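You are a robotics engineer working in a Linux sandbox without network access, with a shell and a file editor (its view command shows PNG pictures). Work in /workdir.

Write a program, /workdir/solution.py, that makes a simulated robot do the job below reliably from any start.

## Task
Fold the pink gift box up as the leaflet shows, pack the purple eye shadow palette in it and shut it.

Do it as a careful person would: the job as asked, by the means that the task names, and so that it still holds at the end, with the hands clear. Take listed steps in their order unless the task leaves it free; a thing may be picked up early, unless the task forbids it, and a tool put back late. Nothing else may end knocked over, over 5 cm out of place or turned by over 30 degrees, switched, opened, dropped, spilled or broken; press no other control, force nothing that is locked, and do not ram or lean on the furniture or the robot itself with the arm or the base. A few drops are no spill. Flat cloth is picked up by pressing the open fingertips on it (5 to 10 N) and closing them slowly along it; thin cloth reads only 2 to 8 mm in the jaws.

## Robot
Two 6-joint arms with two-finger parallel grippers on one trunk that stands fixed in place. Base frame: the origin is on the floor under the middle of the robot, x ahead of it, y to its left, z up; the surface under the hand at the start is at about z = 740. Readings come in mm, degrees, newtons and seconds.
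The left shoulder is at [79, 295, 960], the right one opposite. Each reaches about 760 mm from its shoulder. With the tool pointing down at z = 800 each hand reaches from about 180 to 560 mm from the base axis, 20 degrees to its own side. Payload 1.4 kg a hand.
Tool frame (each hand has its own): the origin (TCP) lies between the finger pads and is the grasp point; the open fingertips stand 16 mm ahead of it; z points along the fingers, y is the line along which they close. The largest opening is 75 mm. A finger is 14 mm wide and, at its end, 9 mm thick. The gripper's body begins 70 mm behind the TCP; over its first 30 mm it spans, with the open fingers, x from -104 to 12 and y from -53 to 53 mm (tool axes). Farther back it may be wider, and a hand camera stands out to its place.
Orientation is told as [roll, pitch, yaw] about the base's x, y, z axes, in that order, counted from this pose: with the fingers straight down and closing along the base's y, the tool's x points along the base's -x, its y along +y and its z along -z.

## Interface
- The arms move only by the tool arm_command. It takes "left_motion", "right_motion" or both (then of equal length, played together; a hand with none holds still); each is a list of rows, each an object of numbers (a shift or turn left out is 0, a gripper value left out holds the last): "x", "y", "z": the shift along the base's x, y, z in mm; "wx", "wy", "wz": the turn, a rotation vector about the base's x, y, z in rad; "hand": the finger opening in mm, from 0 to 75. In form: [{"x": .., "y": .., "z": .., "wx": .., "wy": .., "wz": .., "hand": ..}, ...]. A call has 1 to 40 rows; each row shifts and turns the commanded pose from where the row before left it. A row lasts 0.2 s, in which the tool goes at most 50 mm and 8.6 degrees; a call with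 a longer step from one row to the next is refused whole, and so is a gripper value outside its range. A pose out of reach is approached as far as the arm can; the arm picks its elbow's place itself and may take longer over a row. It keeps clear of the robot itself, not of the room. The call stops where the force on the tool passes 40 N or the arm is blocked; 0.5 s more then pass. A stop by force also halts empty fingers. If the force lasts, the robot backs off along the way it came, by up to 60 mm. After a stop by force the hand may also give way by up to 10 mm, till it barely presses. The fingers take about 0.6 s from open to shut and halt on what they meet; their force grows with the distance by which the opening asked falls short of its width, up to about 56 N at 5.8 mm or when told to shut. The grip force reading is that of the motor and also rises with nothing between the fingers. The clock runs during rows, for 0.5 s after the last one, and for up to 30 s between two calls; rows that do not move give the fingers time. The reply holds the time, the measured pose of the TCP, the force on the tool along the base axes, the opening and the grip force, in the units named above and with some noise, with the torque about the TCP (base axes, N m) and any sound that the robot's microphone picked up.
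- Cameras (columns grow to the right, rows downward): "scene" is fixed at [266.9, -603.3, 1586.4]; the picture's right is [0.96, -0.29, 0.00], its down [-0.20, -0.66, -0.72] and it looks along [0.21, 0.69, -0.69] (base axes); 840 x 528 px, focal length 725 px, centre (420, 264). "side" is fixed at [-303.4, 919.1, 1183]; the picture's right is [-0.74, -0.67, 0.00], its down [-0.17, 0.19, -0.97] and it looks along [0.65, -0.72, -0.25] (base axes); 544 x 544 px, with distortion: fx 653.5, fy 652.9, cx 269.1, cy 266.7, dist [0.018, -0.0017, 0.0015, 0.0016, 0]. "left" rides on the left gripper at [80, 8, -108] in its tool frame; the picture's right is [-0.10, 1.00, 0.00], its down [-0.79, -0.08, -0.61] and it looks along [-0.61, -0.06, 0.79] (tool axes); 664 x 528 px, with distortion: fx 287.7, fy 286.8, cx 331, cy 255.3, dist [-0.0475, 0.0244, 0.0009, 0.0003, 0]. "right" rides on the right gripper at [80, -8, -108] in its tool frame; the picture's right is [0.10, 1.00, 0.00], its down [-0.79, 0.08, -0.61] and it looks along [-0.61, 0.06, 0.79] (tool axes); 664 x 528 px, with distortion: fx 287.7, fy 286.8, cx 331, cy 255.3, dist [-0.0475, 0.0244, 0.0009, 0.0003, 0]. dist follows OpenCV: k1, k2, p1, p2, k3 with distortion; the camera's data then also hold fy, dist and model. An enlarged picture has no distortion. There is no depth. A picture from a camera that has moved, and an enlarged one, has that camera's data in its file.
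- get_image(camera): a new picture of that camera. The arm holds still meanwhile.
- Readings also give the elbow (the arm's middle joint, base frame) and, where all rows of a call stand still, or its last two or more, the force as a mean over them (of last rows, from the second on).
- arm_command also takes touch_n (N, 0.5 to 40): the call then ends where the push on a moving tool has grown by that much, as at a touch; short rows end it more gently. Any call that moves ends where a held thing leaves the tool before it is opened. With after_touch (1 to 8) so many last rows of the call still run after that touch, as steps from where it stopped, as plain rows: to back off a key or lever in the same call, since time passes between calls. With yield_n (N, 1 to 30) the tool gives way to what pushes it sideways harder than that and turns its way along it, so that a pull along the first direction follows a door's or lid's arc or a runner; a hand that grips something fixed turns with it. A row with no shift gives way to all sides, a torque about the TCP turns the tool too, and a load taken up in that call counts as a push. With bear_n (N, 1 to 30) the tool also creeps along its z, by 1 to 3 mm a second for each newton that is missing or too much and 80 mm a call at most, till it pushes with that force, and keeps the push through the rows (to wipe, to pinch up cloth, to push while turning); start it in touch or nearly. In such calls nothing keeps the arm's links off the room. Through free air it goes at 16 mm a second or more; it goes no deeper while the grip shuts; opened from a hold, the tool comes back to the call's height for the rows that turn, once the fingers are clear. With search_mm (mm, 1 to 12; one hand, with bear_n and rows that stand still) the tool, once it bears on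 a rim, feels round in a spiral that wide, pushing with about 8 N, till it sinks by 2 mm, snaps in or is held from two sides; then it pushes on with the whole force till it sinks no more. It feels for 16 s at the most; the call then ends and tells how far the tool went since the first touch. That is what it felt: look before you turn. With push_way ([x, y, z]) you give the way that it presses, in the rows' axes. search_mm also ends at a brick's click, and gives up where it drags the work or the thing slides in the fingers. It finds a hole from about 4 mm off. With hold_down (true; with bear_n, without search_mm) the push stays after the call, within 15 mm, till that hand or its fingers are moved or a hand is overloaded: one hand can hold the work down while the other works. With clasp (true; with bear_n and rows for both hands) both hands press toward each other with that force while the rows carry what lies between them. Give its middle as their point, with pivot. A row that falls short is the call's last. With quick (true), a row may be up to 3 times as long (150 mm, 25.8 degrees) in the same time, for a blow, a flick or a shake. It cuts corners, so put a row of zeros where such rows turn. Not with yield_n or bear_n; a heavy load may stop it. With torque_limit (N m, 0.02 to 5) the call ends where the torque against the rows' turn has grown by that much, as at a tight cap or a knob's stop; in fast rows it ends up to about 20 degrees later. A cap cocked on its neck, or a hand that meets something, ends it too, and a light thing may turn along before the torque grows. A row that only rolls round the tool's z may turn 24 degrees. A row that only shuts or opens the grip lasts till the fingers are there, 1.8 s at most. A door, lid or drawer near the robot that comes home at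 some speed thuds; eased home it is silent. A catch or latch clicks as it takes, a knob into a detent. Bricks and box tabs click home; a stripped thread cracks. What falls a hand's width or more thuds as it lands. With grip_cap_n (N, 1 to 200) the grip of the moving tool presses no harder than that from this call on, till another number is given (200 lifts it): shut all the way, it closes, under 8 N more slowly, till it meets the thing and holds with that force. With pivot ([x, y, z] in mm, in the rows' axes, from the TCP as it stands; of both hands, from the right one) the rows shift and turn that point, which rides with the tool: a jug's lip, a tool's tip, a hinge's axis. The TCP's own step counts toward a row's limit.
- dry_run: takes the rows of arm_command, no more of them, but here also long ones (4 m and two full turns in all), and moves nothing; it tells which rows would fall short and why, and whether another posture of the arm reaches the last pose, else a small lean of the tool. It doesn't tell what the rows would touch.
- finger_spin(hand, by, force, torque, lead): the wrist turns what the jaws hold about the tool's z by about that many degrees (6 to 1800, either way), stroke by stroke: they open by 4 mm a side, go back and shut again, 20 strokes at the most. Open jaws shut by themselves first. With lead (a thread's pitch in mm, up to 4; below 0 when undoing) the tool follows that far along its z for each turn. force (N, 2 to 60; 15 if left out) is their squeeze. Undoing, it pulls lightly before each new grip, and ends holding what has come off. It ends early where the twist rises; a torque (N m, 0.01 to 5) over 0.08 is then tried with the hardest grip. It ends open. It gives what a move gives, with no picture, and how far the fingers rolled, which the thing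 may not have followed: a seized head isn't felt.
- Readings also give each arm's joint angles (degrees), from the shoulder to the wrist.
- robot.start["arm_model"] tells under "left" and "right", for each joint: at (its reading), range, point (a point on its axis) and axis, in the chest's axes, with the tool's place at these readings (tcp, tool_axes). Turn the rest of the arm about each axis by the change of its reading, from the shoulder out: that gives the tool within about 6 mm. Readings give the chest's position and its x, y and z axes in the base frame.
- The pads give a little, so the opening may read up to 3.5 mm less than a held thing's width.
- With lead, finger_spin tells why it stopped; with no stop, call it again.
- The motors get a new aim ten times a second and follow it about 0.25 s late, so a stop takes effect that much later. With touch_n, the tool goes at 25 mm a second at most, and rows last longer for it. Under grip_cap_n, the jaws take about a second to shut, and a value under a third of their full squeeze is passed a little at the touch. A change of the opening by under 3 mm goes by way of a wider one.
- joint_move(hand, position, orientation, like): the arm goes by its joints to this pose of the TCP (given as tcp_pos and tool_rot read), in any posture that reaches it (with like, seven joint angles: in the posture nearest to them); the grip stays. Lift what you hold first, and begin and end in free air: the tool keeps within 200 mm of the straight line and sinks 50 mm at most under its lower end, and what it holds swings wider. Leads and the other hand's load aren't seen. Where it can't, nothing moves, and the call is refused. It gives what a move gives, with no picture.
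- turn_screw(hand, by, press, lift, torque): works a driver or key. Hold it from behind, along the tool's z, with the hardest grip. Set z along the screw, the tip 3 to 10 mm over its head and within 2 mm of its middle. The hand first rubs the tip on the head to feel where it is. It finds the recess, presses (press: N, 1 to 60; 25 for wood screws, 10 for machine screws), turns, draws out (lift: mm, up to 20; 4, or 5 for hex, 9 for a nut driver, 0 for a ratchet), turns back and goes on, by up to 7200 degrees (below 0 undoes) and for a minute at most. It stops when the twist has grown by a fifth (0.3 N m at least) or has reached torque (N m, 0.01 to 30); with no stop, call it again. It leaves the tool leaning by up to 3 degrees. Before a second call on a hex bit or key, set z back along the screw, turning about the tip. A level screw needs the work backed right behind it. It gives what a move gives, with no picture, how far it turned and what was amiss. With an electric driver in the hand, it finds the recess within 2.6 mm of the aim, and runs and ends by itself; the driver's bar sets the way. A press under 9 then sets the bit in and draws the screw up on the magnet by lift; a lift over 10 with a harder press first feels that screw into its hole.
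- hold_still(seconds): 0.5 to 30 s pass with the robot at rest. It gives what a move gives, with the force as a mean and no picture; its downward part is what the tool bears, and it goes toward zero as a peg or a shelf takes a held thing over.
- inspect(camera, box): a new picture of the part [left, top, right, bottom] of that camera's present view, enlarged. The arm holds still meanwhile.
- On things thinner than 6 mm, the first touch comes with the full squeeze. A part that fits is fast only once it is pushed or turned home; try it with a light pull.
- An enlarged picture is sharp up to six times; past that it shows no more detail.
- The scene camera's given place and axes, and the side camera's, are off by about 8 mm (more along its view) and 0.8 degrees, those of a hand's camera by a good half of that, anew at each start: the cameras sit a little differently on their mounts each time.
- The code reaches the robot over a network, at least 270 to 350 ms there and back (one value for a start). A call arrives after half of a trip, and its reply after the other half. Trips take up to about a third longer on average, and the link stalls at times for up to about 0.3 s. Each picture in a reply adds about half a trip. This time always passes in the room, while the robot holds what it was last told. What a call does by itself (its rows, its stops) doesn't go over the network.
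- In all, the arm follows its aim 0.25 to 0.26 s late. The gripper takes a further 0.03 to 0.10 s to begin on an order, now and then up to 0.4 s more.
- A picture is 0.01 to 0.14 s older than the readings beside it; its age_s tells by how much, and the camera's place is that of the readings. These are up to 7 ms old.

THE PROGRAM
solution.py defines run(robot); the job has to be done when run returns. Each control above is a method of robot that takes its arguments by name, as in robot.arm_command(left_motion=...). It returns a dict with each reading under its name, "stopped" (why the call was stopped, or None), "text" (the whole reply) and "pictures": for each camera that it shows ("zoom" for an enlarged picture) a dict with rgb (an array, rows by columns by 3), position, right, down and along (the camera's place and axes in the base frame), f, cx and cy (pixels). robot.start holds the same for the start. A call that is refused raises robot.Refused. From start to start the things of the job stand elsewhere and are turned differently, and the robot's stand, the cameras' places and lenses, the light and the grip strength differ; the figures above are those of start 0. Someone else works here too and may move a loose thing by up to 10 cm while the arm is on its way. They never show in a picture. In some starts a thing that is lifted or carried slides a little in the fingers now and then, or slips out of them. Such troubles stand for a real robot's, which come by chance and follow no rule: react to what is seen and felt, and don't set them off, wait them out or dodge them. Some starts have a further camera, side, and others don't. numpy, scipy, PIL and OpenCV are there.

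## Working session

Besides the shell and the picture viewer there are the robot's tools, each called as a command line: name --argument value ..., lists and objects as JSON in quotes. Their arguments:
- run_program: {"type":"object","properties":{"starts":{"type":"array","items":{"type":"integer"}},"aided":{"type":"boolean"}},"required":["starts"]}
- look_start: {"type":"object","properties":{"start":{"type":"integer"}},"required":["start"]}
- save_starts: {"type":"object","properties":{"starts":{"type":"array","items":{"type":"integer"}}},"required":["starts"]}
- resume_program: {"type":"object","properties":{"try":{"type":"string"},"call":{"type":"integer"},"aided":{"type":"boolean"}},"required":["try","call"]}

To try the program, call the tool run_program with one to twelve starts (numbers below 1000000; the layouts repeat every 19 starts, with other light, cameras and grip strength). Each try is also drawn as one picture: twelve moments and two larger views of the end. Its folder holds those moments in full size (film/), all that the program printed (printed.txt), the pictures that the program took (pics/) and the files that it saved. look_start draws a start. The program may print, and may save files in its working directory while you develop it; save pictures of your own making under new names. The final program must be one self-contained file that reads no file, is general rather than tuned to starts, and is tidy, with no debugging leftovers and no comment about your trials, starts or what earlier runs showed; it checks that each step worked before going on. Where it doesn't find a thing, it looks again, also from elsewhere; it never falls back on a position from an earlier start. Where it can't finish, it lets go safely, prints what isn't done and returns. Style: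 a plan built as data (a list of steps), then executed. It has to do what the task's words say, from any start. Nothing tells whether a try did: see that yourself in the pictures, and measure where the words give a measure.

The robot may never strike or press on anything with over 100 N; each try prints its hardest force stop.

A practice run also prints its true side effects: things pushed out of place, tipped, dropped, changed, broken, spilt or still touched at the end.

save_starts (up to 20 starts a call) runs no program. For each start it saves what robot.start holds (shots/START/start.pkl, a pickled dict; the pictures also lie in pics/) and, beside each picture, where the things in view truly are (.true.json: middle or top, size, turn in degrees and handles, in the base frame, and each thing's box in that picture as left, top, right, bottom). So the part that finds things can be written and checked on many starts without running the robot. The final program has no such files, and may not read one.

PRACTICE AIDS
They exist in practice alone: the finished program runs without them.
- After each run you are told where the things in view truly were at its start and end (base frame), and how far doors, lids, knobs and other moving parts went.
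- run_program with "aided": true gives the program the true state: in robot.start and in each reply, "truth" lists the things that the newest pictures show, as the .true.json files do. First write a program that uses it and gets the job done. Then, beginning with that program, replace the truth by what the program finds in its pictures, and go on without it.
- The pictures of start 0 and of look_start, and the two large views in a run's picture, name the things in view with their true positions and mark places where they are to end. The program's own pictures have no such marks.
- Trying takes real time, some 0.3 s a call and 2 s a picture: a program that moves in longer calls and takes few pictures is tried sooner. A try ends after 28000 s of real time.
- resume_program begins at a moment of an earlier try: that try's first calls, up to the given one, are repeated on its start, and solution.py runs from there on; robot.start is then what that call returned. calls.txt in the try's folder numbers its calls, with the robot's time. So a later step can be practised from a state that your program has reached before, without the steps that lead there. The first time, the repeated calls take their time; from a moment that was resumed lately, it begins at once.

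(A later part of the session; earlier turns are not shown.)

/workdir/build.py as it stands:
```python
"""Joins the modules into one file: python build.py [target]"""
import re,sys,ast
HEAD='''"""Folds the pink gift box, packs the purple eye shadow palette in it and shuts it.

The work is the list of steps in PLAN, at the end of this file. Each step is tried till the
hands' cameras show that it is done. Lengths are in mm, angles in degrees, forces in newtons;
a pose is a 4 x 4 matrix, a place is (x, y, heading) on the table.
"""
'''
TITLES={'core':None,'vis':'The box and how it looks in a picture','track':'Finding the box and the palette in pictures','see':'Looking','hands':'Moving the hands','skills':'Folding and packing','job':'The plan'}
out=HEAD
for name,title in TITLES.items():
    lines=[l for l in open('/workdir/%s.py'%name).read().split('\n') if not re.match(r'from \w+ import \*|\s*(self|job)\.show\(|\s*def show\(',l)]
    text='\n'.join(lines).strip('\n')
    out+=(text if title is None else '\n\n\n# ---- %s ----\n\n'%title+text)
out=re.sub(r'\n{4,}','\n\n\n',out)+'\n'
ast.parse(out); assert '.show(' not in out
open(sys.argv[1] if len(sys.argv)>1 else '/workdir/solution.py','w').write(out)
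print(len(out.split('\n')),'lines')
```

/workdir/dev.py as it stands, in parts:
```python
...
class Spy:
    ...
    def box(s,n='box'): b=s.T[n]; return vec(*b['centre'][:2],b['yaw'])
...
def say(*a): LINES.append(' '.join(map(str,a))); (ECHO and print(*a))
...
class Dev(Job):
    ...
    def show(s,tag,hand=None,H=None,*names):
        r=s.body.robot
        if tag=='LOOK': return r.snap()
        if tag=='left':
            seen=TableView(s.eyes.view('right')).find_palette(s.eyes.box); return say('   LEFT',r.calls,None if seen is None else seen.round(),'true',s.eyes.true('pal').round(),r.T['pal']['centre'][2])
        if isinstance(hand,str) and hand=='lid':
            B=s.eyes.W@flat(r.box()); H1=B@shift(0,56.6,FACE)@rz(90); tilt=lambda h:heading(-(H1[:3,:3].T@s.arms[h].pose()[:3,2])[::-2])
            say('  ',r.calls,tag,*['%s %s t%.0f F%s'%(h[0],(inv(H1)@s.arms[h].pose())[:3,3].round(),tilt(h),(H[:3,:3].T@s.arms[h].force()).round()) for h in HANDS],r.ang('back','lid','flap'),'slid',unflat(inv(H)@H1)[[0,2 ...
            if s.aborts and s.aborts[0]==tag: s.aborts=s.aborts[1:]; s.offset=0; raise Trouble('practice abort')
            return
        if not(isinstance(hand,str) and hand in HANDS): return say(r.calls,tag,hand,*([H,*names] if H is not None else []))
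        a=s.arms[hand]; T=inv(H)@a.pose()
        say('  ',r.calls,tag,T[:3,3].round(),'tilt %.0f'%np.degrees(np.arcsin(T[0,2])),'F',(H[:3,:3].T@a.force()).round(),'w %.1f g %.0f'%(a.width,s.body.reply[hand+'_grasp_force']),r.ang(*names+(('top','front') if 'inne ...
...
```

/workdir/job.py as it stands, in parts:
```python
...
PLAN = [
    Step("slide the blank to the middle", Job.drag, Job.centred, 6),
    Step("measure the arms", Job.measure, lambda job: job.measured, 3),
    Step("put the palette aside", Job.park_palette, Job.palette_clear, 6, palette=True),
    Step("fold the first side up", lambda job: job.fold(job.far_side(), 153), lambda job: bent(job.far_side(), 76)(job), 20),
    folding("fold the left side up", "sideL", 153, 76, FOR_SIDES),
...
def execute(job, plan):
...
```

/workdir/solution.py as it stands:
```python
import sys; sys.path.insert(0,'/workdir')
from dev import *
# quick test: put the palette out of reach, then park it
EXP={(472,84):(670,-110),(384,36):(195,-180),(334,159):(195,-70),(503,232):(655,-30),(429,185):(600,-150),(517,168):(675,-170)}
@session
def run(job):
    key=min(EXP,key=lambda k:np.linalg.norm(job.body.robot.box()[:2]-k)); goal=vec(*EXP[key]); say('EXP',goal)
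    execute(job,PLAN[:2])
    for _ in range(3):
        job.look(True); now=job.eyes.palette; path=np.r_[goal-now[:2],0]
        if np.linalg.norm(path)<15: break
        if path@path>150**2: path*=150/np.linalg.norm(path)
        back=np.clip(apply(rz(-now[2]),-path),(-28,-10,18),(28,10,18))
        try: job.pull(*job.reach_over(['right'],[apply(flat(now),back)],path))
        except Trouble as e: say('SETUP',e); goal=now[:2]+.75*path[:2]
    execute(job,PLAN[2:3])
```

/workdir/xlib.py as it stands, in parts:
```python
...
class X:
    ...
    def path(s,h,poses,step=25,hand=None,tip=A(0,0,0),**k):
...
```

run_program --starts '[134,138,139,141,143,148]' --aided true

```text
start 134: the program ran to its end; ended at 260 s after 124 calls; force stops 0; side effects: none; picture: runs/056_start134/film.png
truly, at the start (base frame, mm): pink gift box middle [472.0, 84.0, 741.0], turned -2.0 degrees; purple eye shadow palette middle [620.0, -92.0, 749.0], turned -170.0 degrees; pink gift box inside top [472.0, 85.0, 743.0], turned -2.0 degrees; pink gift box left back ear middle [378.0, 165.0, 741.0], turned to 0.0 degrees (shut 90.0, open 0.0); pink gift box left side middle [374.0, 88.0, 741.0], turned to -0.0 degrees (shut 90.0, open 0.0); pink gift box left lid wing middle [391.0, 241.0, 741.0], turned to 0.0 degrees (shut 90.0, open 0.0); pink gift box left front ear middle [371.0, 7.0, 741.0], turned to -0.0 degrees (shut 90.0, open 0.0); pink gift box back wall middle [475.0, 162.0, 741.0], turned to -0.0 degrees (shut 90.0, open 0.0); pink gift box lid middle [478.0, 235.0, 741.0], turned to -0.0 degrees (shut 90.0, open 0.0); folded lilac t-shirt middle [519.0, -334.0, 769.0], turned -89.0 degrees; pink gift box lid flap middle [481.0, 303.0,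 741.0], turned to 0.0 degrees (shut 90.0, open 0.0); pink gift box front wall middle [469.0, 6.0, 741.0], turned to -0.0 degrees (shut 90.0, open 0.0); folded lilac t-shirt middle [536.0, -329.0, 749.0], turned -91.0 degrees; pink gift box wall top middle [468.0, -19.0, 741.0], turned to -0.0 degrees (shut 90.0, open 0.0); pink gift box inner wall middle [467.0, -44.0, 741.0], turned to 0.0 degrees (shut 90.0, open 0.0); pink gift box right lid wing middle [566.0, 234.0, 741.0], turned to 0.0 degrees (shut 90.0, open 0.0)
truly, at the end (base frame, mm): pink gift box middle [367.0, 121.0, 741.0], turned 0.0 degrees; purple eye shadow palette middle [553.0, -87.0, 749.0], turned -79.0 degrees; pink gift box inside top [367.0, 123.0, 743.0], turned 0.0 degrees; pink gift box lid flap middle [366.0, 341.0, 742.0], turned to -0.0 degrees (shut 90.0, open 0.0); pink gift box lid middle [367.0, 272.0, 742.0], turned to -0.0 degrees (shut 90.0, open 0.0); pink gift box left lid wing middle [279.0, 275.0, 742.0], turned to 0.0 degrees (shut 90.0, open 0.0); pink gift box right lid wing middle [454.0, 275.0, 742.0], turned to 0.0 degrees (shut 90.0, open 0.0); pink gift box back wall middle [367.0, 199.0, 742.0], turned to 0.0 degrees (shut 90.0, open 0.0); pink gift box left back ear middle [269.0, 198.0, 742.0], turned to 0.2 degrees (shut 90.0, open 0.0); pink gift box right back ear middle [465.0, 199.0, 742.0], turned to 0.2 degrees (shut 90.0, open 0.0); folded lilac t-shirt middle [519.0, -334.0, 769.0], turned -89.0 degrees; folded lilac t-shirt middle [536.0, -329.0, 749.0], turned -91.0 degrees; pink gift box left side middle [269.0, 121.0, 742.0], turned to 0.2 degrees (shut 90.0, open 0.0); pink gift box right side middle [465.0, 121.0, 742.0], turned to 0.3 degrees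 (shut 90.0, open 0.0); pink gift box inner wall middle [367.0, -7.0, 742.0], turned to 0.0 degrees (shut 90.0, open 0.0); pink gift box front wall middle [367.0, 43.0, 742.0], turned to 0.1 degrees (shut 90.0, open 0.0)
truly, parts that move: pink gift box left back ear turns from 90 (shut) to 0 (open) degrees: 0 at the start, 0 to 0.2 on the way, 0.2 at the end; pink gift box left side turns from 90 (shut) to 0 (open) degrees: -0 at the start, -0 to 0.2 on the way, 0.2 at the end; pink gift box left lid wing turns from 90 (shut) to 0 (open) degrees: 0 at the start, 0 to 0 on the way, 0 at the end; pink gift box left front ear turns from 90 (shut) to 0 (open) degrees: -0 at the start, -0 to -0 on the way, -0 at the end; pink gift box back wall turns from 90 (shut) to 0 (open) degrees: -0 at the start, -0 to 0.1 on the way, 0 at the end; pink gift box lid turns from 90 (shut) to 0 (open) degrees: -0 at the start, -0 to -0 on the way, -0 at the end; pink gift box lid flap turns from 90 (shut) to 0 (open) degrees: 0 at the start, 0 to 0 on the way, -0 at the end; pink gift box front wall turns from 90 (shut) to 0 (open) degrees: -0 at the start, -0 to 0.1 on the way, 0.1 at the end
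The box is folded, the palette is in it and the lid is shut.
The box is folded, the palette is in it and the lid is shut.

start 138: the program ran to its end; ended at 215 s after 102 calls; force stops 0; side effects: none; picture: runs/056_start138/film.png
truly, at the start (base frame, mm): pink gift box middle [384.0, 36.0, 741.0], turned 40.0 degrees; purple eye shadow palette middle [224.0, -192.0, 749.0], turned 172.0 degrees; pink gift box inside top [383.0, 37.0, 743.0], turned 40.0 degrees; pink gift box back wall middle [334.0, 96.0, 741.0], turned to -0.0 degrees (shut 90.0, open 0.0); pink gift box lid middle [288.0, 152.0, 741.0], turned to -0.0 degrees (shut 90.0, open 0.0); pink gift box left back ear middle [259.0, 33.0, 741.0], turned to 0.0 degrees (shut 90.0, open 0.0); pink gift box left front ear middle [360.0, -89.0, 741.0], turned to -0.0 degrees (shut 90.0, open 0.0); pink gift box left lid wing middle [219.0, 98.0, 741.0], turned to 0.0 degrees (shut 90.0, open 0.0); pink gift box right back ear middle [410.0, 158.0, 741.0], turned to 0.0 degrees (shut 90.0, open 0.0); pink gift box left side middle [309.0, -27.0, 741.0], turned to -0.0 degrees (shut 90.0, open 0.0); pink gift box right lid wing middle [353.0, 210.0, 741.0], turned to 0.0 degrees (shut 90.0, open 0.0); pink gift box right side middle [460.0, 99.0, 741.0], turned to -0.0 degrees (shut 90.0, open 0.0); pink gift box lid flap middle [244.0, 205.0, 741.0], turned to 0.0 degrees (shut 90.0, open 0.0); pink gift box front wall middle [434.0, -24.0, 741.0], turned to -0.0 degrees (shut 90.0, open 0.0); pink gift box inner wall middle [466.0, -62.0, 741.0], turned to 0.0 degrees (shut 90.0, open 0.0); pink gift box wall top middle [450.0, -44.0, 741.0], turned to -0.0 degrees (shut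 90.0, open 0.0)
truly, at the end (base frame, mm): pink gift box middle [387.0, 98.0, 741.0], turned 37.0 degrees; purple eye shadow palette middle [273.0, -184.0, 749.0], turned 171.0 degrees; pink gift box inside top [386.0, 100.0, 743.0], turned 37.0 degrees; pink gift box right lid wing middle [364.0, 274.0, 742.0], turned to 0.3 degrees (shut 90.0, open 0.0); pink gift box lid flap middle [255.0, 274.0, 742.0], turned to -0.0 degrees (shut 90.0, open 0.0); pink gift box lid middle [296.0, 219.0, 742.0], turned to 0.1 degrees (shut 90.0, open 0.0); pink gift box right back ear middle [418.0, 219.0, 742.0], turned to 0.2 degrees (shut 90.0, open 0.0); folded lilac t-shirt middle [369.0, -434.0, 769.0], turned -89.0 degrees; pink gift box back wall middle [340.0, 161.0, 741.0], turned to 0.0 degrees (shut 90.0, open 0.0); lilac t-shirt middle [448.0, 548.0, 788.0]; folded lilac t-shirt middle [386.0, -429.0, 749.0], turned -91.0 degrees; white washing basket middle [425.0, 540.0, 785.0], turned 180.0 degrees; pink gift box left lid wing middle [225.0, 168.0, 742.0], turned to 0.2 degrees (shut 90.0, open 0.0); pink gift box right side middle [466.0, 158.0, 742.0], turned to 0.2 degrees (shut 90.0, open 0.0); pink gift box left back ear middle [262.0, 101.0, 742.0], turned to 0.1 degrees (shut 90.0, open 0.0); pink gift box left front ear middle [358.0, -25.0, 742.0], turned to 0.0 degrees (shut 90.0, open 0.0)
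truly, parts that move: pink gift box back wall turns from 90 (shut) to 0 (open) degrees: -0 at the start, -0 to 0.1 on the way, 0 at the end; pink gift box lid turns from 90 (shut) to 0 (open) degrees: -0 at the start, -0 to 0.1 on the way, 0.1 at the end; pink gift box left back ear turns from 90 (shut) to 0 (open) degrees: 0 at the start, 0 to 0.1 on the way, 0.1 at the end; pink gift box left front ear turns from 90 (shut) to 0 (open) degrees: -0 at the start, -0 to -0 on the way, 0 at the end; pink gift box left lid wing turns from 90 (shut) to 0 (open) degrees: 0 at the start, 0 to 0.2 on the way, 0.2 at the end; pink gift box right back ear turns from 90 (shut) to 0 (open) degrees: 0 at the start, 0 to 0.2 on the way, 0.2 at the end; pink gift box left side turns from 90 (shut) to 0 (open) degrees: -0 at the start, -0 to 0.1 on the way, 0.1 at the end; pink gift box right lid wing turns from 90 (shut) to 0 (open) degrees: 0 at the start, 0 to 0.3 on the way, 0.3 at the end
The box is folded, the palette is in it and the lid is shut.
The box is folded, the palette is in it and the lid is shut.

start 139: the program ran to its end; ended at 249 s after 122 calls; force stops 0; side effects: none; picture: runs/056_start139/film.png
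truly, at the start (base frame, mm): pink gift box middle [334.0, 159.0, 741.0], turned -1.0 degrees; purple eye shadow palette middle [238.0, -63.0, 749.0], turned -179.0 degrees; pink gift box inside top [334.0, 161.0, 743.0], turned -1.0 degrees; pink gift box back wall middle [335.0, 237.0, 741.0], turned to -0.0 degrees (shut 90.0, open 0.0); pink gift box inner wall middle [332.0, 32.0, 741.0], turned to 0.0 degrees (shut 90.0, open 0.0); pink gift box lid middle [335.0, 310.0, 741.0], turned to -0.0 degrees (shut 90.0, open 0.0); pink gift box left back ear middle [237.0, 238.0, 741.0], turned to 0.0 degrees (shut 90.0, open 0.0); pink gift box wall top middle [332.0, 56.0, 741.0], turned to -0.0 degrees (shut 90.0, open 0.0); pink gift box left front ear middle [235.0, 80.0, 741.0], turned to -0.0 degrees (shut 90.0, open 0.0); pink gift box left lid wing middle [248.0, 314.0, 741.0], turned to 0.0 degrees (shut 90.0, open 0.0); pink gift box front wall middle [333.0, 81.0, 741.0], turned to -0.0 degrees (shut 90.0, open 0.0); pink gift box left side middle [235.0, 160.0, 741.0], turned to -0.0 degrees (shut 90.0, open 0.0); pink gift box right back ear middle [432.0, 236.0, 741.0], turned to 0.0 degrees (shut 90.0, open 0.0); pink gift box right lid wing middle [423.0, 312.0, 741.0], turned to 0.0 degrees (shut 90.0, open 0.0); pink gift box lid flap middle [336.0, 379.0, 741.0], turned to 0.0 degrees (shut 90.0, open 0.0); pink gift box right side middle [432.0, 158.0, 741.0], turned to -0.0 degrees (shut 90.0, open 0.0)
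truly, at the end (base frame, mm): pink gift box middle [350.0, 121.0, 741.0], turned -3.0 degrees; purple eye shadow palette middle [512.0, -144.0, 749.0], turned -100.0 degrees; pink gift box inside top [350.0, 123.0, 743.0], turned -3.0 degrees; pink gift box lid flap middle [363.0, 341.0, 742.0], turned to 0.0 degrees (shut 90.0, open 0.0); pink gift box lid middle [359.0, 272.0, 742.0], turned to -0.1 degrees (shut 90.0, open 0.0); pink gift box left lid wing middle [272.0, 280.0, 742.0], turned to 0.1 degrees (shut 90.0, open 0.0); folded lilac t-shirt middle [369.0, -384.0, 769.0], turned -89.0 degrees; pink gift box right lid wing middle [446.0, 270.0, 742.0], turned to 0.0 degrees (shut 90.0, open 0.0); pink gift box back wall middle [355.0, 199.0, 742.0], turned to 0.1 degrees (shut 90.0, open 0.0); folded lilac t-shirt middle [386.0, -379.0, 749.0], turned -91.0 degrees; pink gift box left back ear middle [257.0, 204.0, 742.0], turned to 0.2 degrees (shut 90.0, open 0.0); pink gift box right back ear middle [452.0, 193.0, 742.0], turned to 0.2 degrees (shut 90.0, open 0.0); pink gift box left side middle [252.0, 127.0, 742.0], turned to 0.2 degrees (shut 90.0, open 0.0); lilac t-shirt middle [448.0, 598.0, 788.0]; pink gift box right side middle [448.0, 116.0, 742.0], turned to 0.2 degrees (shut 90.0, open 0.0); white washing basket middle [425.0, 590.0, 785.0], turned 180.0 degrees
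truly, parts that move: pink gift box back wall turns from 90 (shut) to 0 (open) degrees: -0 at the start, -0 to 0.1 on the way, 0.1 at the end; pink gift box inner wall turns from 90 (shut) to 0 (open) degrees: 0 at the start, 0 to 0 on the way, 0 at the end; pink gift box lid turns from 90 (shut) to 0 (open) degrees: -0 at the start, -0.1 to -0 on the way, -0.1 at the end; pink gift box left back ear turns from 90 (shut) to 0 (open) degrees: 0 at the start, 0 to 0.2 on the way, 0.2 at the end; pink gift box wall top turns from 90 (shut) to 0 (open) degrees: -0 at the start, -0 to -0 on the way, 0 at the end; pink gift box left front ear turns from 90 (shut) to 0 (open) degrees: -0 at the start, -0 to -0 on the way, -0 at the end; pink gift box left lid wing turns from 90 (shut) to 0 (open) degrees: 0 at the start, 0 to 0.1 on the way, 0.1 at the end; pink gift box front wall turns from 90 (shut) to 0 (open) degrees: -0 at the start, -0 to 0.1 on the way, 0.1 at the end
The box is folded, the palette is in it and the lid is shut.
The box is folded, the palette is in it and the lid is shut.

start 141: the program ran to its end; ended at 273 s after 135 calls; force stops 0; side effects: none; picture: runs/056_start141/film.png
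truly, at the start (base frame, mm): pink gift box middle [503.0, 232.0, 741.0], turned -117.0 degrees; purple eye shadow palette middle [589.0, -35.0, 749.0], turned 179.0 degrees; pink gift box inside top [504.0, 231.0, 743.0], turned -117.0 degrees; folded lilac t-shirt middle [519.0, -334.0, 769.0], turned -89.0 degrees; pink gift box inner wall middle [389.0, 289.0, 741.0], turned to 0.0 degrees (shut 90.0, open 0.0); pink gift box wall top middle [411.0, 278.0, 741.0], turned to -0.0 degrees (shut 90.0, open 0.0); folded lilac t-shirt middle [536.0, -329.0, 749.0], turned -91.0 degrees; pink gift box front wall middle [433.0, 267.0, 741.0], turned to -0.0 degrees (shut 90.0, open 0.0); pink gift box right front ear middle [387.0, 181.0, 741.0], turned to -0.0 degrees (shut 90.0, open 0.0); pink gift box left front ear middle [475.0, 356.0, 741.0], turned to -0.0 degrees (shut 90.0, open 0.0); pink gift box right side middle [459.0, 144.0, 741.0], turned to -0.0 degrees (shut 90.0, open 0.0); pink gift box left side middle [547.0, 320.0, 741.0], turned to -0.0 degrees (shut 90.0, open 0.0); pink gift box back wall middle [573.0, 197.0, 741.0], turned to -0.0 degrees (shut 90.0, open 0.0); pink gift box right back ear middle [528.0, 110.0, 741.0], turned to 0.0 degrees (shut 90.0, open 0.0); pink gift box left back ear middle [616.0, 284.0, 741.0], turned to 0.0 degrees (shut 90.0, open 0.0)
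truly, at the end (base frame, mm): pink gift box middle [299.0, 154.0, 741.0], turned -107.0 degrees; purple eye shadow palette middle [532.0, -97.0, 749.0], turned -81.0 degrees; pink gift box inside top [300.0, 153.0, 743.0], turned -107.0 degrees; pink gift box left side middle [328.0, 248.0, 742.0], turned to 0.3 degrees (shut 90.0, open 0.0); pink gift box left back ear middle [402.0, 224.0, 742.0], turned to 0.4 degrees (shut 90.0, open 0.0); pink gift box left front ear middle [251.0, 271.0, 742.0], turned to -0.0 degrees (shut 90.0, open 0.0); pink gift box left lid wing middle [471.0, 192.0, 742.0], turned to 0.1 degrees (shut 90.0, open 0.0); folded lilac t-shirt middle [519.0, -334.0, 769.0], turned -89.0 degrees; pink gift box back wall middle [373.0, 131.0, 742.0], turned to 0.0 degrees (shut 90.0, open 0.0); pink gift box front wall middle [224.0, 177.0, 741.0], turned to -0.1 degrees (shut 90.0, open 0.0); pink gift box wall top middle [200.0, 185.0, 741.0], turned to 0.0 degrees (shut 90.0, open 0.0); folded lilac t-shirt middle [536.0, -329.0, 749.0], turned -91.0 degrees; pink gift box inner wall middle [177.0, 192.0, 741.0], turned to 0.0 degrees (shut 90.0, open 0.0); pink gift box lid middle [443.0, 109.0, 742.0], turned to 0.1 degrees (shut 90.0, open 0.0); pink gift box right side middle [269.0, 60.0, 742.0], turned to 0.3 degrees (shut 90.0, open 0.0); pink gift box lid flap middle [508.0, 89.0, 742.0], turned to 0.0 degrees (shut 90.0, open 0.0)
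truly, parts that move: pink gift box inner wall turns from 90 (shut) to 0 (open) degrees: 0 at the start, 0 to 0 on the way, 0 at the end; pink gift box wall top turns from 90 (shut) to 0 (open) degrees: -0 at the start, -0 to -0 on the way, 0 at the end; pink gift box front wall turns from 90 (shut) to 0 (open) degrees: -0 at the start, -0.1 to -0 on the way, -0.1 at the end; pink gift box right front ear turns from 90 (shut) to 0 (open) degrees: -0 at the start, -0 to -0 on the way, -0 at the end; pink gift box left front ear turns from 90 (shut) to 0 (open) degrees: -0 at the start, -0 to -0 on the way, -0 at the end; pink gift box right side turns from 90 (shut) to 0 (open) degrees: -0 at the start, -0 to 0.3 on the way, 0.3 at the end; pink gift box left side turns from 90 (shut) to 0 (open) degrees: -0 at the start, -0 to 0.3 on the way, 0.3 at the end; pink gift box back wall turns from 90 (shut) to 0 (open) degrees: -0 at the start, -0.1 to 0.2 on the way, 0 at the end
The box is folded, the palette is in it and the lid is shut.
The box is folded, the palette is in it and the lid is shut.

start 143: the program ran to its end; ended at 279 s after 133 calls; force stops 0; side effects: none; picture: runs/056_start143/film.png
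truly, at the start (base frame, mm): pink gift box middle [517.0, 168.0, 741.0], turned 160.0 degrees; purple eye shadow palette middle [613.0, -155.0, 749.0], turned -30.0 degrees; pink gift box inside top [517.0, 166.0, 743.0], turned 160.0 degrees; pink gift box right front ear middle [452.0, 276.0, 741.0], turned to -0.0 degrees (shut 90.0, open 0.0); pink gift box right side middle [425.0, 201.0, 741.0], turned to -0.0 degrees (shut 90.0, open 0.0); pink gift box right back ear middle [399.0, 127.0, 741.0], turned to 0.0 degrees (shut 90.0, open 0.0); pink gift box front wall middle [544.0, 241.0, 741.0], turned to -0.0 degrees (shut 90.0, open 0.0); pink gift box wall top middle [552.0, 265.0, 741.0], turned to -0.0 degrees (shut 90.0, open 0.0); pink gift box inner wall middle [560.0, 288.0, 741.0], turned to 0.0 degrees (shut 90.0, open 0.0); pink gift box back wall middle [491.0, 94.0, 741.0], turned to -0.0 degrees (shut 90.0, open 0.0); folded lilac t-shirt middle [519.0, -434.0, 769.0], turned -89.0 degrees; pink gift box right lid wing middle [383.0, 52.0, 741.0], turned to 0.0 degrees (shut 90.0, open 0.0); folded lilac t-shirt middle [536.0, -429.0, 749.0], turned -91.0 degrees; pink gift box lid middle [466.0, 25.0, 741.0], turned to -0.0 degrees (shut 90.0, open 0.0); pink gift box left front ear middle [637.0, 210.0, 741.0], turned to -0.0 degrees (shut 90.0, open 0.0); pink gift box left side middle [610.0, 135.0, 741.0], turned to -0.0 degrees (shut 90.0, open 0.0)
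truly, at the end (base frame, mm): pink gift box middle [383.0, 192.0, 742.0], turned 155.0 degrees; purple eye shadow palette middle [570.0, -199.0, 749.0], turned 1.0 degrees; pink gift box inside top [382.0, 191.0, 743.0], turned 155.0 degrees; pink gift box right front ear middle [329.0, 307.0, 742.0], turned to -0.0 degrees (shut 90.0, open 0.0); pink gift box wall top middle [427.0, 286.0, 742.0], turned to 0.0 degrees (shut 90.0, open 0.0); pink gift box inner wall middle [437.0, 308.0, 742.0], turned to 0.0 degrees (shut 90.0, open 0.0); pink gift box front wall middle [416.0, 263.0, 742.0], turned to 0.0 degrees (shut 90.0, open 0.0); pink gift box right side middle [294.0, 234.0, 742.0], turned to 0.1 degrees (shut 90.0, open 0.0); pink gift box right back ear middle [261.0, 164.0, 742.0], turned to 0.2 degrees (shut 90.0, open 0.0); pink gift box left front ear middle [506.0, 223.0, 742.0], turned to -0.0 degrees (shut 90.0, open 0.0); pink gift box back wall middle [349.0, 122.0, 742.0], turned to -0.1 degrees (shut 90.0, open 0.0); pink gift box left side middle [472.0, 151.0, 742.0], turned to 0.1 degrees (shut 90.0, open 0.0); folded lilac t-shirt middle [519.0, -434.0, 769.0], turned -89.0 degrees; pink gift box right lid wing middle [238.0, 91.0, 742.0], turned to 0.2 degrees (shut 90.0, open 0.0); folded lilac t-shirt middle [536.0, -429.0, 749.0], turned -91.0 degrees; pink gift box left back ear middle [438.0, 80.0, 742.0], turned to 0.3 degrees (shut 90.0, open 0.0)
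truly, parts that move: pink gift box right front ear turns from 90 (shut) to 0 (open) degrees: -0 at the start, -0 to -0 on the way, -0 at the end; pink gift box right side turns from 90 (shut) to 0 (open) degrees: -0 at the start, -0 to 0.1 on the way, 0.1 at the end; pink gift box right back ear turns from 90 (shut) to 0 (open) degrees: 0 at the start, 0 to 0.2 on the way, 0.2 at the end; pink gift box front wall turns from 90 (shut) to 0 (open) degrees: -0 at the start, -0 to -0 on the way, 0 at the end; pink gift box wall top turns from 90 (shut) to 0 (open) degrees: -0 at the start, -0 to -0 on the way, 0 at the end; pink gift box inner wall turns from 90 (shut) to 0 (open) degrees: 0 at the start, 0 to 0 on the way, 0 at the end; pink gift box back wall turns from 90 (shut) to 0 (open) degrees: -0 at the start, -0.1 to -0 on the way, -0.1 at the end; pink gift box right lid wing turns from 90 (shut) to 0 (open) degrees: 0 at the start, 0 to 0.2 on the way, 0.2 at the end
The box is folded, the palette is in it and the lid is shut.
The box is folded, the palette is in it and the lid is shut.

start 148: the program ran to its end; ended at 264 s after 130 calls; force stops 0; side effects: none; picture: runs/056_start148/film.png
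truly, at the start (base frame, mm): pink gift box middle [429.0, 185.0, 741.0], turned 82.0 degrees; purple eye shadow palette middle [258.0, -57.0, 749.0], turned 150.0 degrees; pink gift box inside top [428.0, 186.0, 743.0], turned 82.0 degrees; pink gift box right back ear middle [366.0, 293.0, 741.0], turned to 0.0 degrees (shut 90.0, open 0.0); pink gift box right lid wing middle [289.0, 294.0, 741.0], turned to 0.0 degrees (shut 90.0, open 0.0); pink gift box right side middle [443.0, 283.0, 741.0], turned to -0.0 degrees (shut 90.0, open 0.0); pink gift box back wall middle [352.0, 196.0, 741.0], turned to -0.0 degrees (shut 90.0, open 0.0); pink gift box lid middle [279.0, 207.0, 741.0], turned to -0.0 degrees (shut 90.0, open 0.0); pink gift box lid flap middle [212.0, 216.0, 741.0], turned to 0.0 degrees (shut 90.0, open 0.0); pink gift box left back ear middle [339.0, 99.0, 741.0], turned to 0.0 degrees (shut 90.0, open 0.0); pink gift box left lid wing middle [265.0, 120.0, 741.0], turned to 0.0 degrees (shut 90.0, open 0.0); pink gift box right front ear middle [523.0, 271.0, 741.0], turned to -0.0 degrees (shut 90.0, open 0.0); pink gift box left side middle [415.0, 88.0, 741.0], turned to -0.0 degrees (shut 90.0, open 0.0); pink gift box front wall middle [507.0, 174.0, 741.0], turned to -0.0 degrees (shut 90.0, open 0.0); pink gift box wall top middle [531.0, 171.0, 741.0], turned to -0.0 degrees (shut 90.0, open 0.0); pink gift box inner wall middle [556.0, 167.0, 741.0], turned to 0.0 degrees (shut 90.0, open 0.0)
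truly, at the end (base frame, mm): pink gift box middle [417.0, 125.0, 741.0], turned 85.0 degrees; purple eye shadow palette middle [541.0, -81.0, 749.0], turned -80.0 degrees; pink gift box inside top [415.0, 125.0, 743.0], turned 85.0 degrees; folded lilac t-shirt middle [369.0, -334.0, 769.0], turned -89.0 degrees; pink gift box right back ear middle [347.0, 229.0, 742.0], turned to 0.1 degrees (shut 90.0, open 0.0); folded lilac t-shirt middle [386.0, -329.0, 749.0], turned -91.0 degrees; pink gift box right lid wing middle [271.0, 225.0, 742.0], turned to 0.1 degrees (shut 90.0, open 0.0); pink gift box right side middle [425.0, 223.0, 742.0], turned to 0.0 degrees (shut 90.0, open 0.0); pink gift box back wall middle [339.0, 132.0, 742.0], turned to 0.1 degrees (shut 90.0, open 0.0); pink gift box right front ear middle [505.0, 216.0, 742.0], turned to 0.0 degrees (shut 90.0, open 0.0); pink gift box lid middle [266.0, 138.0, 742.0], turned to 0.3 degrees (shut 90.0, open 0.0); pink gift box lid flap middle [198.0, 143.0, 742.0], turned to -0.0 degrees (shut 90.0, open 0.0); pink gift box front wall middle [495.0, 119.0, 742.0], turned to 0.1 degrees (shut 90.0, open 0.0); pink gift box wall top middle [520.0, 117.0, 742.0], turned to 0.0 degrees (shut 90.0, open 0.0); pink gift box left lid wing middle [256.0, 50.0, 742.0], turned to 0.0 degrees (shut 90.0, open 0.0); pink gift box left back ear middle [331.0, 34.0, 742.0], turned to 0.2 degrees (shut 90.0, open 0.0)
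truly, parts that move: pink gift box right back ear turns from 90 (shut) to 0 (open) degrees: 0 at the start, 0 to 0.1 on the way, 0.1 at the end; pink gift box right lid wing turns from 90 (shut) to 0 (open) degrees: 0 at the start, 0 to 0.1 on the way, 0.1 at the end; pink gift box right side turns from 90 (shut) to 0 (open) degrees: -0 at the start, -0 to -0 on the way, 0 at the end; pink gift box back wall turns from 90 (shut) to 0 (open) degrees: -0 at the start, -0.1 to 0.2 on the way, 0.1 at the end; pink gift box lid turns from 90 (shut) to 0 (open) degrees: -0 at the start, -0 to 0.3 on the way, 0.3 at the end; pink gift box lid flap turns from 90 (shut) to 0 (open) degrees: 0 at the start, 0 to 0 on the way, -0 at the end; pink gift box left back ear turns from 90 (shut) to 0 (open) degrees: 0 at the start, 0 to 0.2 on the way, 0.2 at the end; pink gift box left lid wing turns from 90 (shut) to 0 (open) degrees: 0 at the start, 0 to 0 on the way, 0 at the end
The box is folded, the palette is in it and the lid is shut.
The box is folded, the palette is in it and the lid is shut.
```

```bash
cd /workdir; for s in 134 138 139 141 143 148; do echo == $s; sed -n '/ cal /,$p' runs/056_start$s/say.txt | grep -v "FIT\|cal \|step" | cut -c1-130; done
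```

```text
== 134
   PAL [618. -94.  14.] true [ 615.  -96. -170.] 749.0
   82 press [ 229. -206.   24.] tilt 34 F [-1. -0. -7.] w 0.1 g 43 
   PAL [ 678. -118.   10.] true [ 675. -119. -170.] 749.0
   PAL [ 678. -118.   10.] true [ 675. -119. -170.] 749.0
92 free [ 678. -118.   10.] [-40.   0.   0.]
   96 press [ 289. -234.   23.] tilt 35 F [-2. -0. -6.] w 0.0 g 43 
   PAL [ 630. -118.   13.] true [ 630. -119. -170.] 749.0
103 park [550. -90. 100.] 43.1504
107 palette [ 0.  -1.  -3.5]
   112 grip [ 1. -1.  5.] tilt 30 F [-0.  0.  0.] w 53.5 g 21 
   117 down [1. 1. 2.] tilt 0 F [ 0. -0.  1.] w 53.5 g 21 
   LEFT 120 [550. -86. 100.] true [548. -91. -79.] 749.0
   PAL [552. -87.  98.] true [548. -91. -79.] 749.0
== 138
   PAL [ 222. -186.  173.] true [ 224. -192.  173.] 749.0
   81 press [-285. -149.   22.] tilt -25 F [ 0.  0. -8.] w 0.1 g 40 
   PAL [ 182. -185.  167.] true [ 185. -189.  173.] 749.0
   PAL [ 182. -183.  172.] true [ 185. -189.  173.] 749.0
91 free [ 182. -183.  172.] [80.  0.  0.]
   95 press [-307. -113.   22.] tilt -25 F [ 1. -1. -7.] w 0.0 g 41 
   PAL [ 273. -179.  171.] true [ 273. -184.  172.] 749.0
== 139
   PAL [236. -59.   3.] true [ 233.  -62. -179.] 749.0
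   80 press [ -74. -174.   19.] tilt -0 F [ 0. -0. -9.] w 0.2 g 41 
   PAL [184. -77.   2.] true [ 184.  -81. -180.] 749.0
   PAL [183. -76.  -1.] true [ 184.  -81. -180.] 749.0
90 free [183. -76.  -1.] [80.  0.  0.]
   94 press [-124. -203.   22.] tilt -12 F [ 0. -0. -7.] w 0.1 g 37 
   PAL [276. -71.   3.] true [ 275.  -76. -179.] 749.0
101 park [ 510. -140.   80.] 34.15733786857469
105 palette [ 3. -5. -2.]
   110 grip [-2. -2.  1.] tilt -0 F [ 0. -0.  1.] w 53.3 g 22 
   115 down [1. 1. 2.] tilt 0 F [ 0. -0.  0.] w 53.3 g 20 
   LEFT 118 [ 510. -140.   80.] true [ 507. -142. -100.] 749.0
   PAL [ 511. -138.   80.] true [ 507. -142. -100.] 749.0
== 141
   PAL [586. -16.   2.] true [ 582.  -24. -180.] 749.0
   93 press [ 85. 307.  24.] tilt -26 F [ 1. -1. -7.] w 0.1 g 40 
   PAL [662. -39.   4.] true [661. -45. 179.] 749.0
   PAL [665. -39.   3.] true [661. -45. 179.] 749.0
103 free [665. -39.   3.] [-60. -20.   0.]
   107 press [105. 391.  25.] tilt -22 F [ 0.  0. -8.] w 0.0 g 38 
   PAL [604. -60.   2.] true [598. -68. 179.] 749.0
114 park [530. -80. 100.] 28.07296287692037
118 palette [ 0. -3. -2.]
   123 grip [-0. -1.  6.] tilt 30 F [ 0.  0. -1.] w 53.3 g 24 
   128 down [1. 2. 2.] tilt 0 F [-0. -0. -0.] w 53.3 g 25 
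   LEFT 131 [527. -78. 102.] true [526. -87. -80.] 749.0
   PAL [530. -80.  98.] true [526. -87. -80.] 749.0
== 143
   PAL [ 618. -151.  147.] true [ 608. -158.  -30.] 749.0
   93 press [-333.  211.   24.] tilt -27 F [ 1.  1. -6.] w 0.0 g 44 
   PAL [ 681. -178.  146.] true [ 672. -186.  -31.] 749.0
   PAL [ 681. -178.  150.] true [ 672. -186.  -31.] 749.0
103 free [ 681. -178.  150.] [-40. -20.   0.]
   107 press [-405.  210.   25.] tilt -28 F [ 1.  1. -7.] w 0.0 g 46 
   PAL [ 630. -201.  150.] true [ 623. -208.  -31.] 749.0
114 park [ 570. -200.    0.] 52.0
118 palette [-4.  -6.  -1.5]
   121 grip [1. 2. 5.] tilt -30 F [0. 0. 1.] w 53.2 g 22 
   126 down [ 4. -0.  0.] tilt 0 F [-0. -0.  0.] w 53.2 g 23 
   LEFT 129 [ 571. -201.    1.] true [ 565. -202.    1.] 749.0
   PAL [ 570. -198.    4.] true [ 565. -202.    1.] 749.0
== 148
   PAL [257. -48. 152.] true [256. -56. 150.] 749.0
   80 press [-185.  171.   18.] tilt 0 F [-0. -0. -9.] w 0.2 g 44 
   PAL [414. -95. 150.] true [413. -98. 150.] 749.0
   91 press [-216.    9.   20.] tilt 8 F [-0. -0. -9.] w 0.0 g 45 
   PAL [ 576. -138.  148.] true [ 573. -142.  150.] 749.0
   102 press [-237. -160.   22.] tilt 10 F [-0. -0. -8.] w 0.2 g 44 
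   PAL [ 610. -158.  150.] true [ 608. -162.  149.] 749.0
109 park [540. -80. 100.] 34.42536955602566
113 palette [-3.  -5.  -1.5]
   118 grip [0. 3. 5.] tilt -30 F [1. 0. 1.] w 53.4 g 23 
   123 down [-0.  1.  2.] tilt -0 F [ 0. -0.  1.] w 53.4 g 23 
   LEFT 126 [540. -67. 100.] true [538. -80. -80.] 749.0
   PAL [541. -74.  98.] true [538. -80. -80.] 749.0
```

```bash
cd /workdir; cat > stub.py <<'E'
import sys; sys.path.insert(0,'/workdir')
from dev import *
EXP={(512,181):[(0,-20,0)],(491,48):[(38,-10,0)],(513,2):[(15,-68,20)],(454,136):[(-6,-21,3)],(422,172):[(5,-88,0)],(382,210):[(130,-20,10)],(462,74):[(5,3,4)],(273,123):[]}
@session
def run(job):
    job.drops=EXP[min(EXP,key=lambda k:np.linalg.norm(job.body.robot.box()[:2]-k))]
    say('EXP',job.drops)
    execute(job,PLAN)
E
cp stub.py solution.py; sed -i "s/seen=TableView(s.eyes.view('right')).find_palette(s.eyes.box)/seen=TableView(s.eyes.view('right'),s.eyes.angles['back']>30).find_palette(s.eyes.box)/" dev.py; python build.py /tmp/sol.py; python -m pyflakes /tmp/sol.py 2>&1 | head
```

```text
1795 lines
python3.13: No module named pyflakes
```

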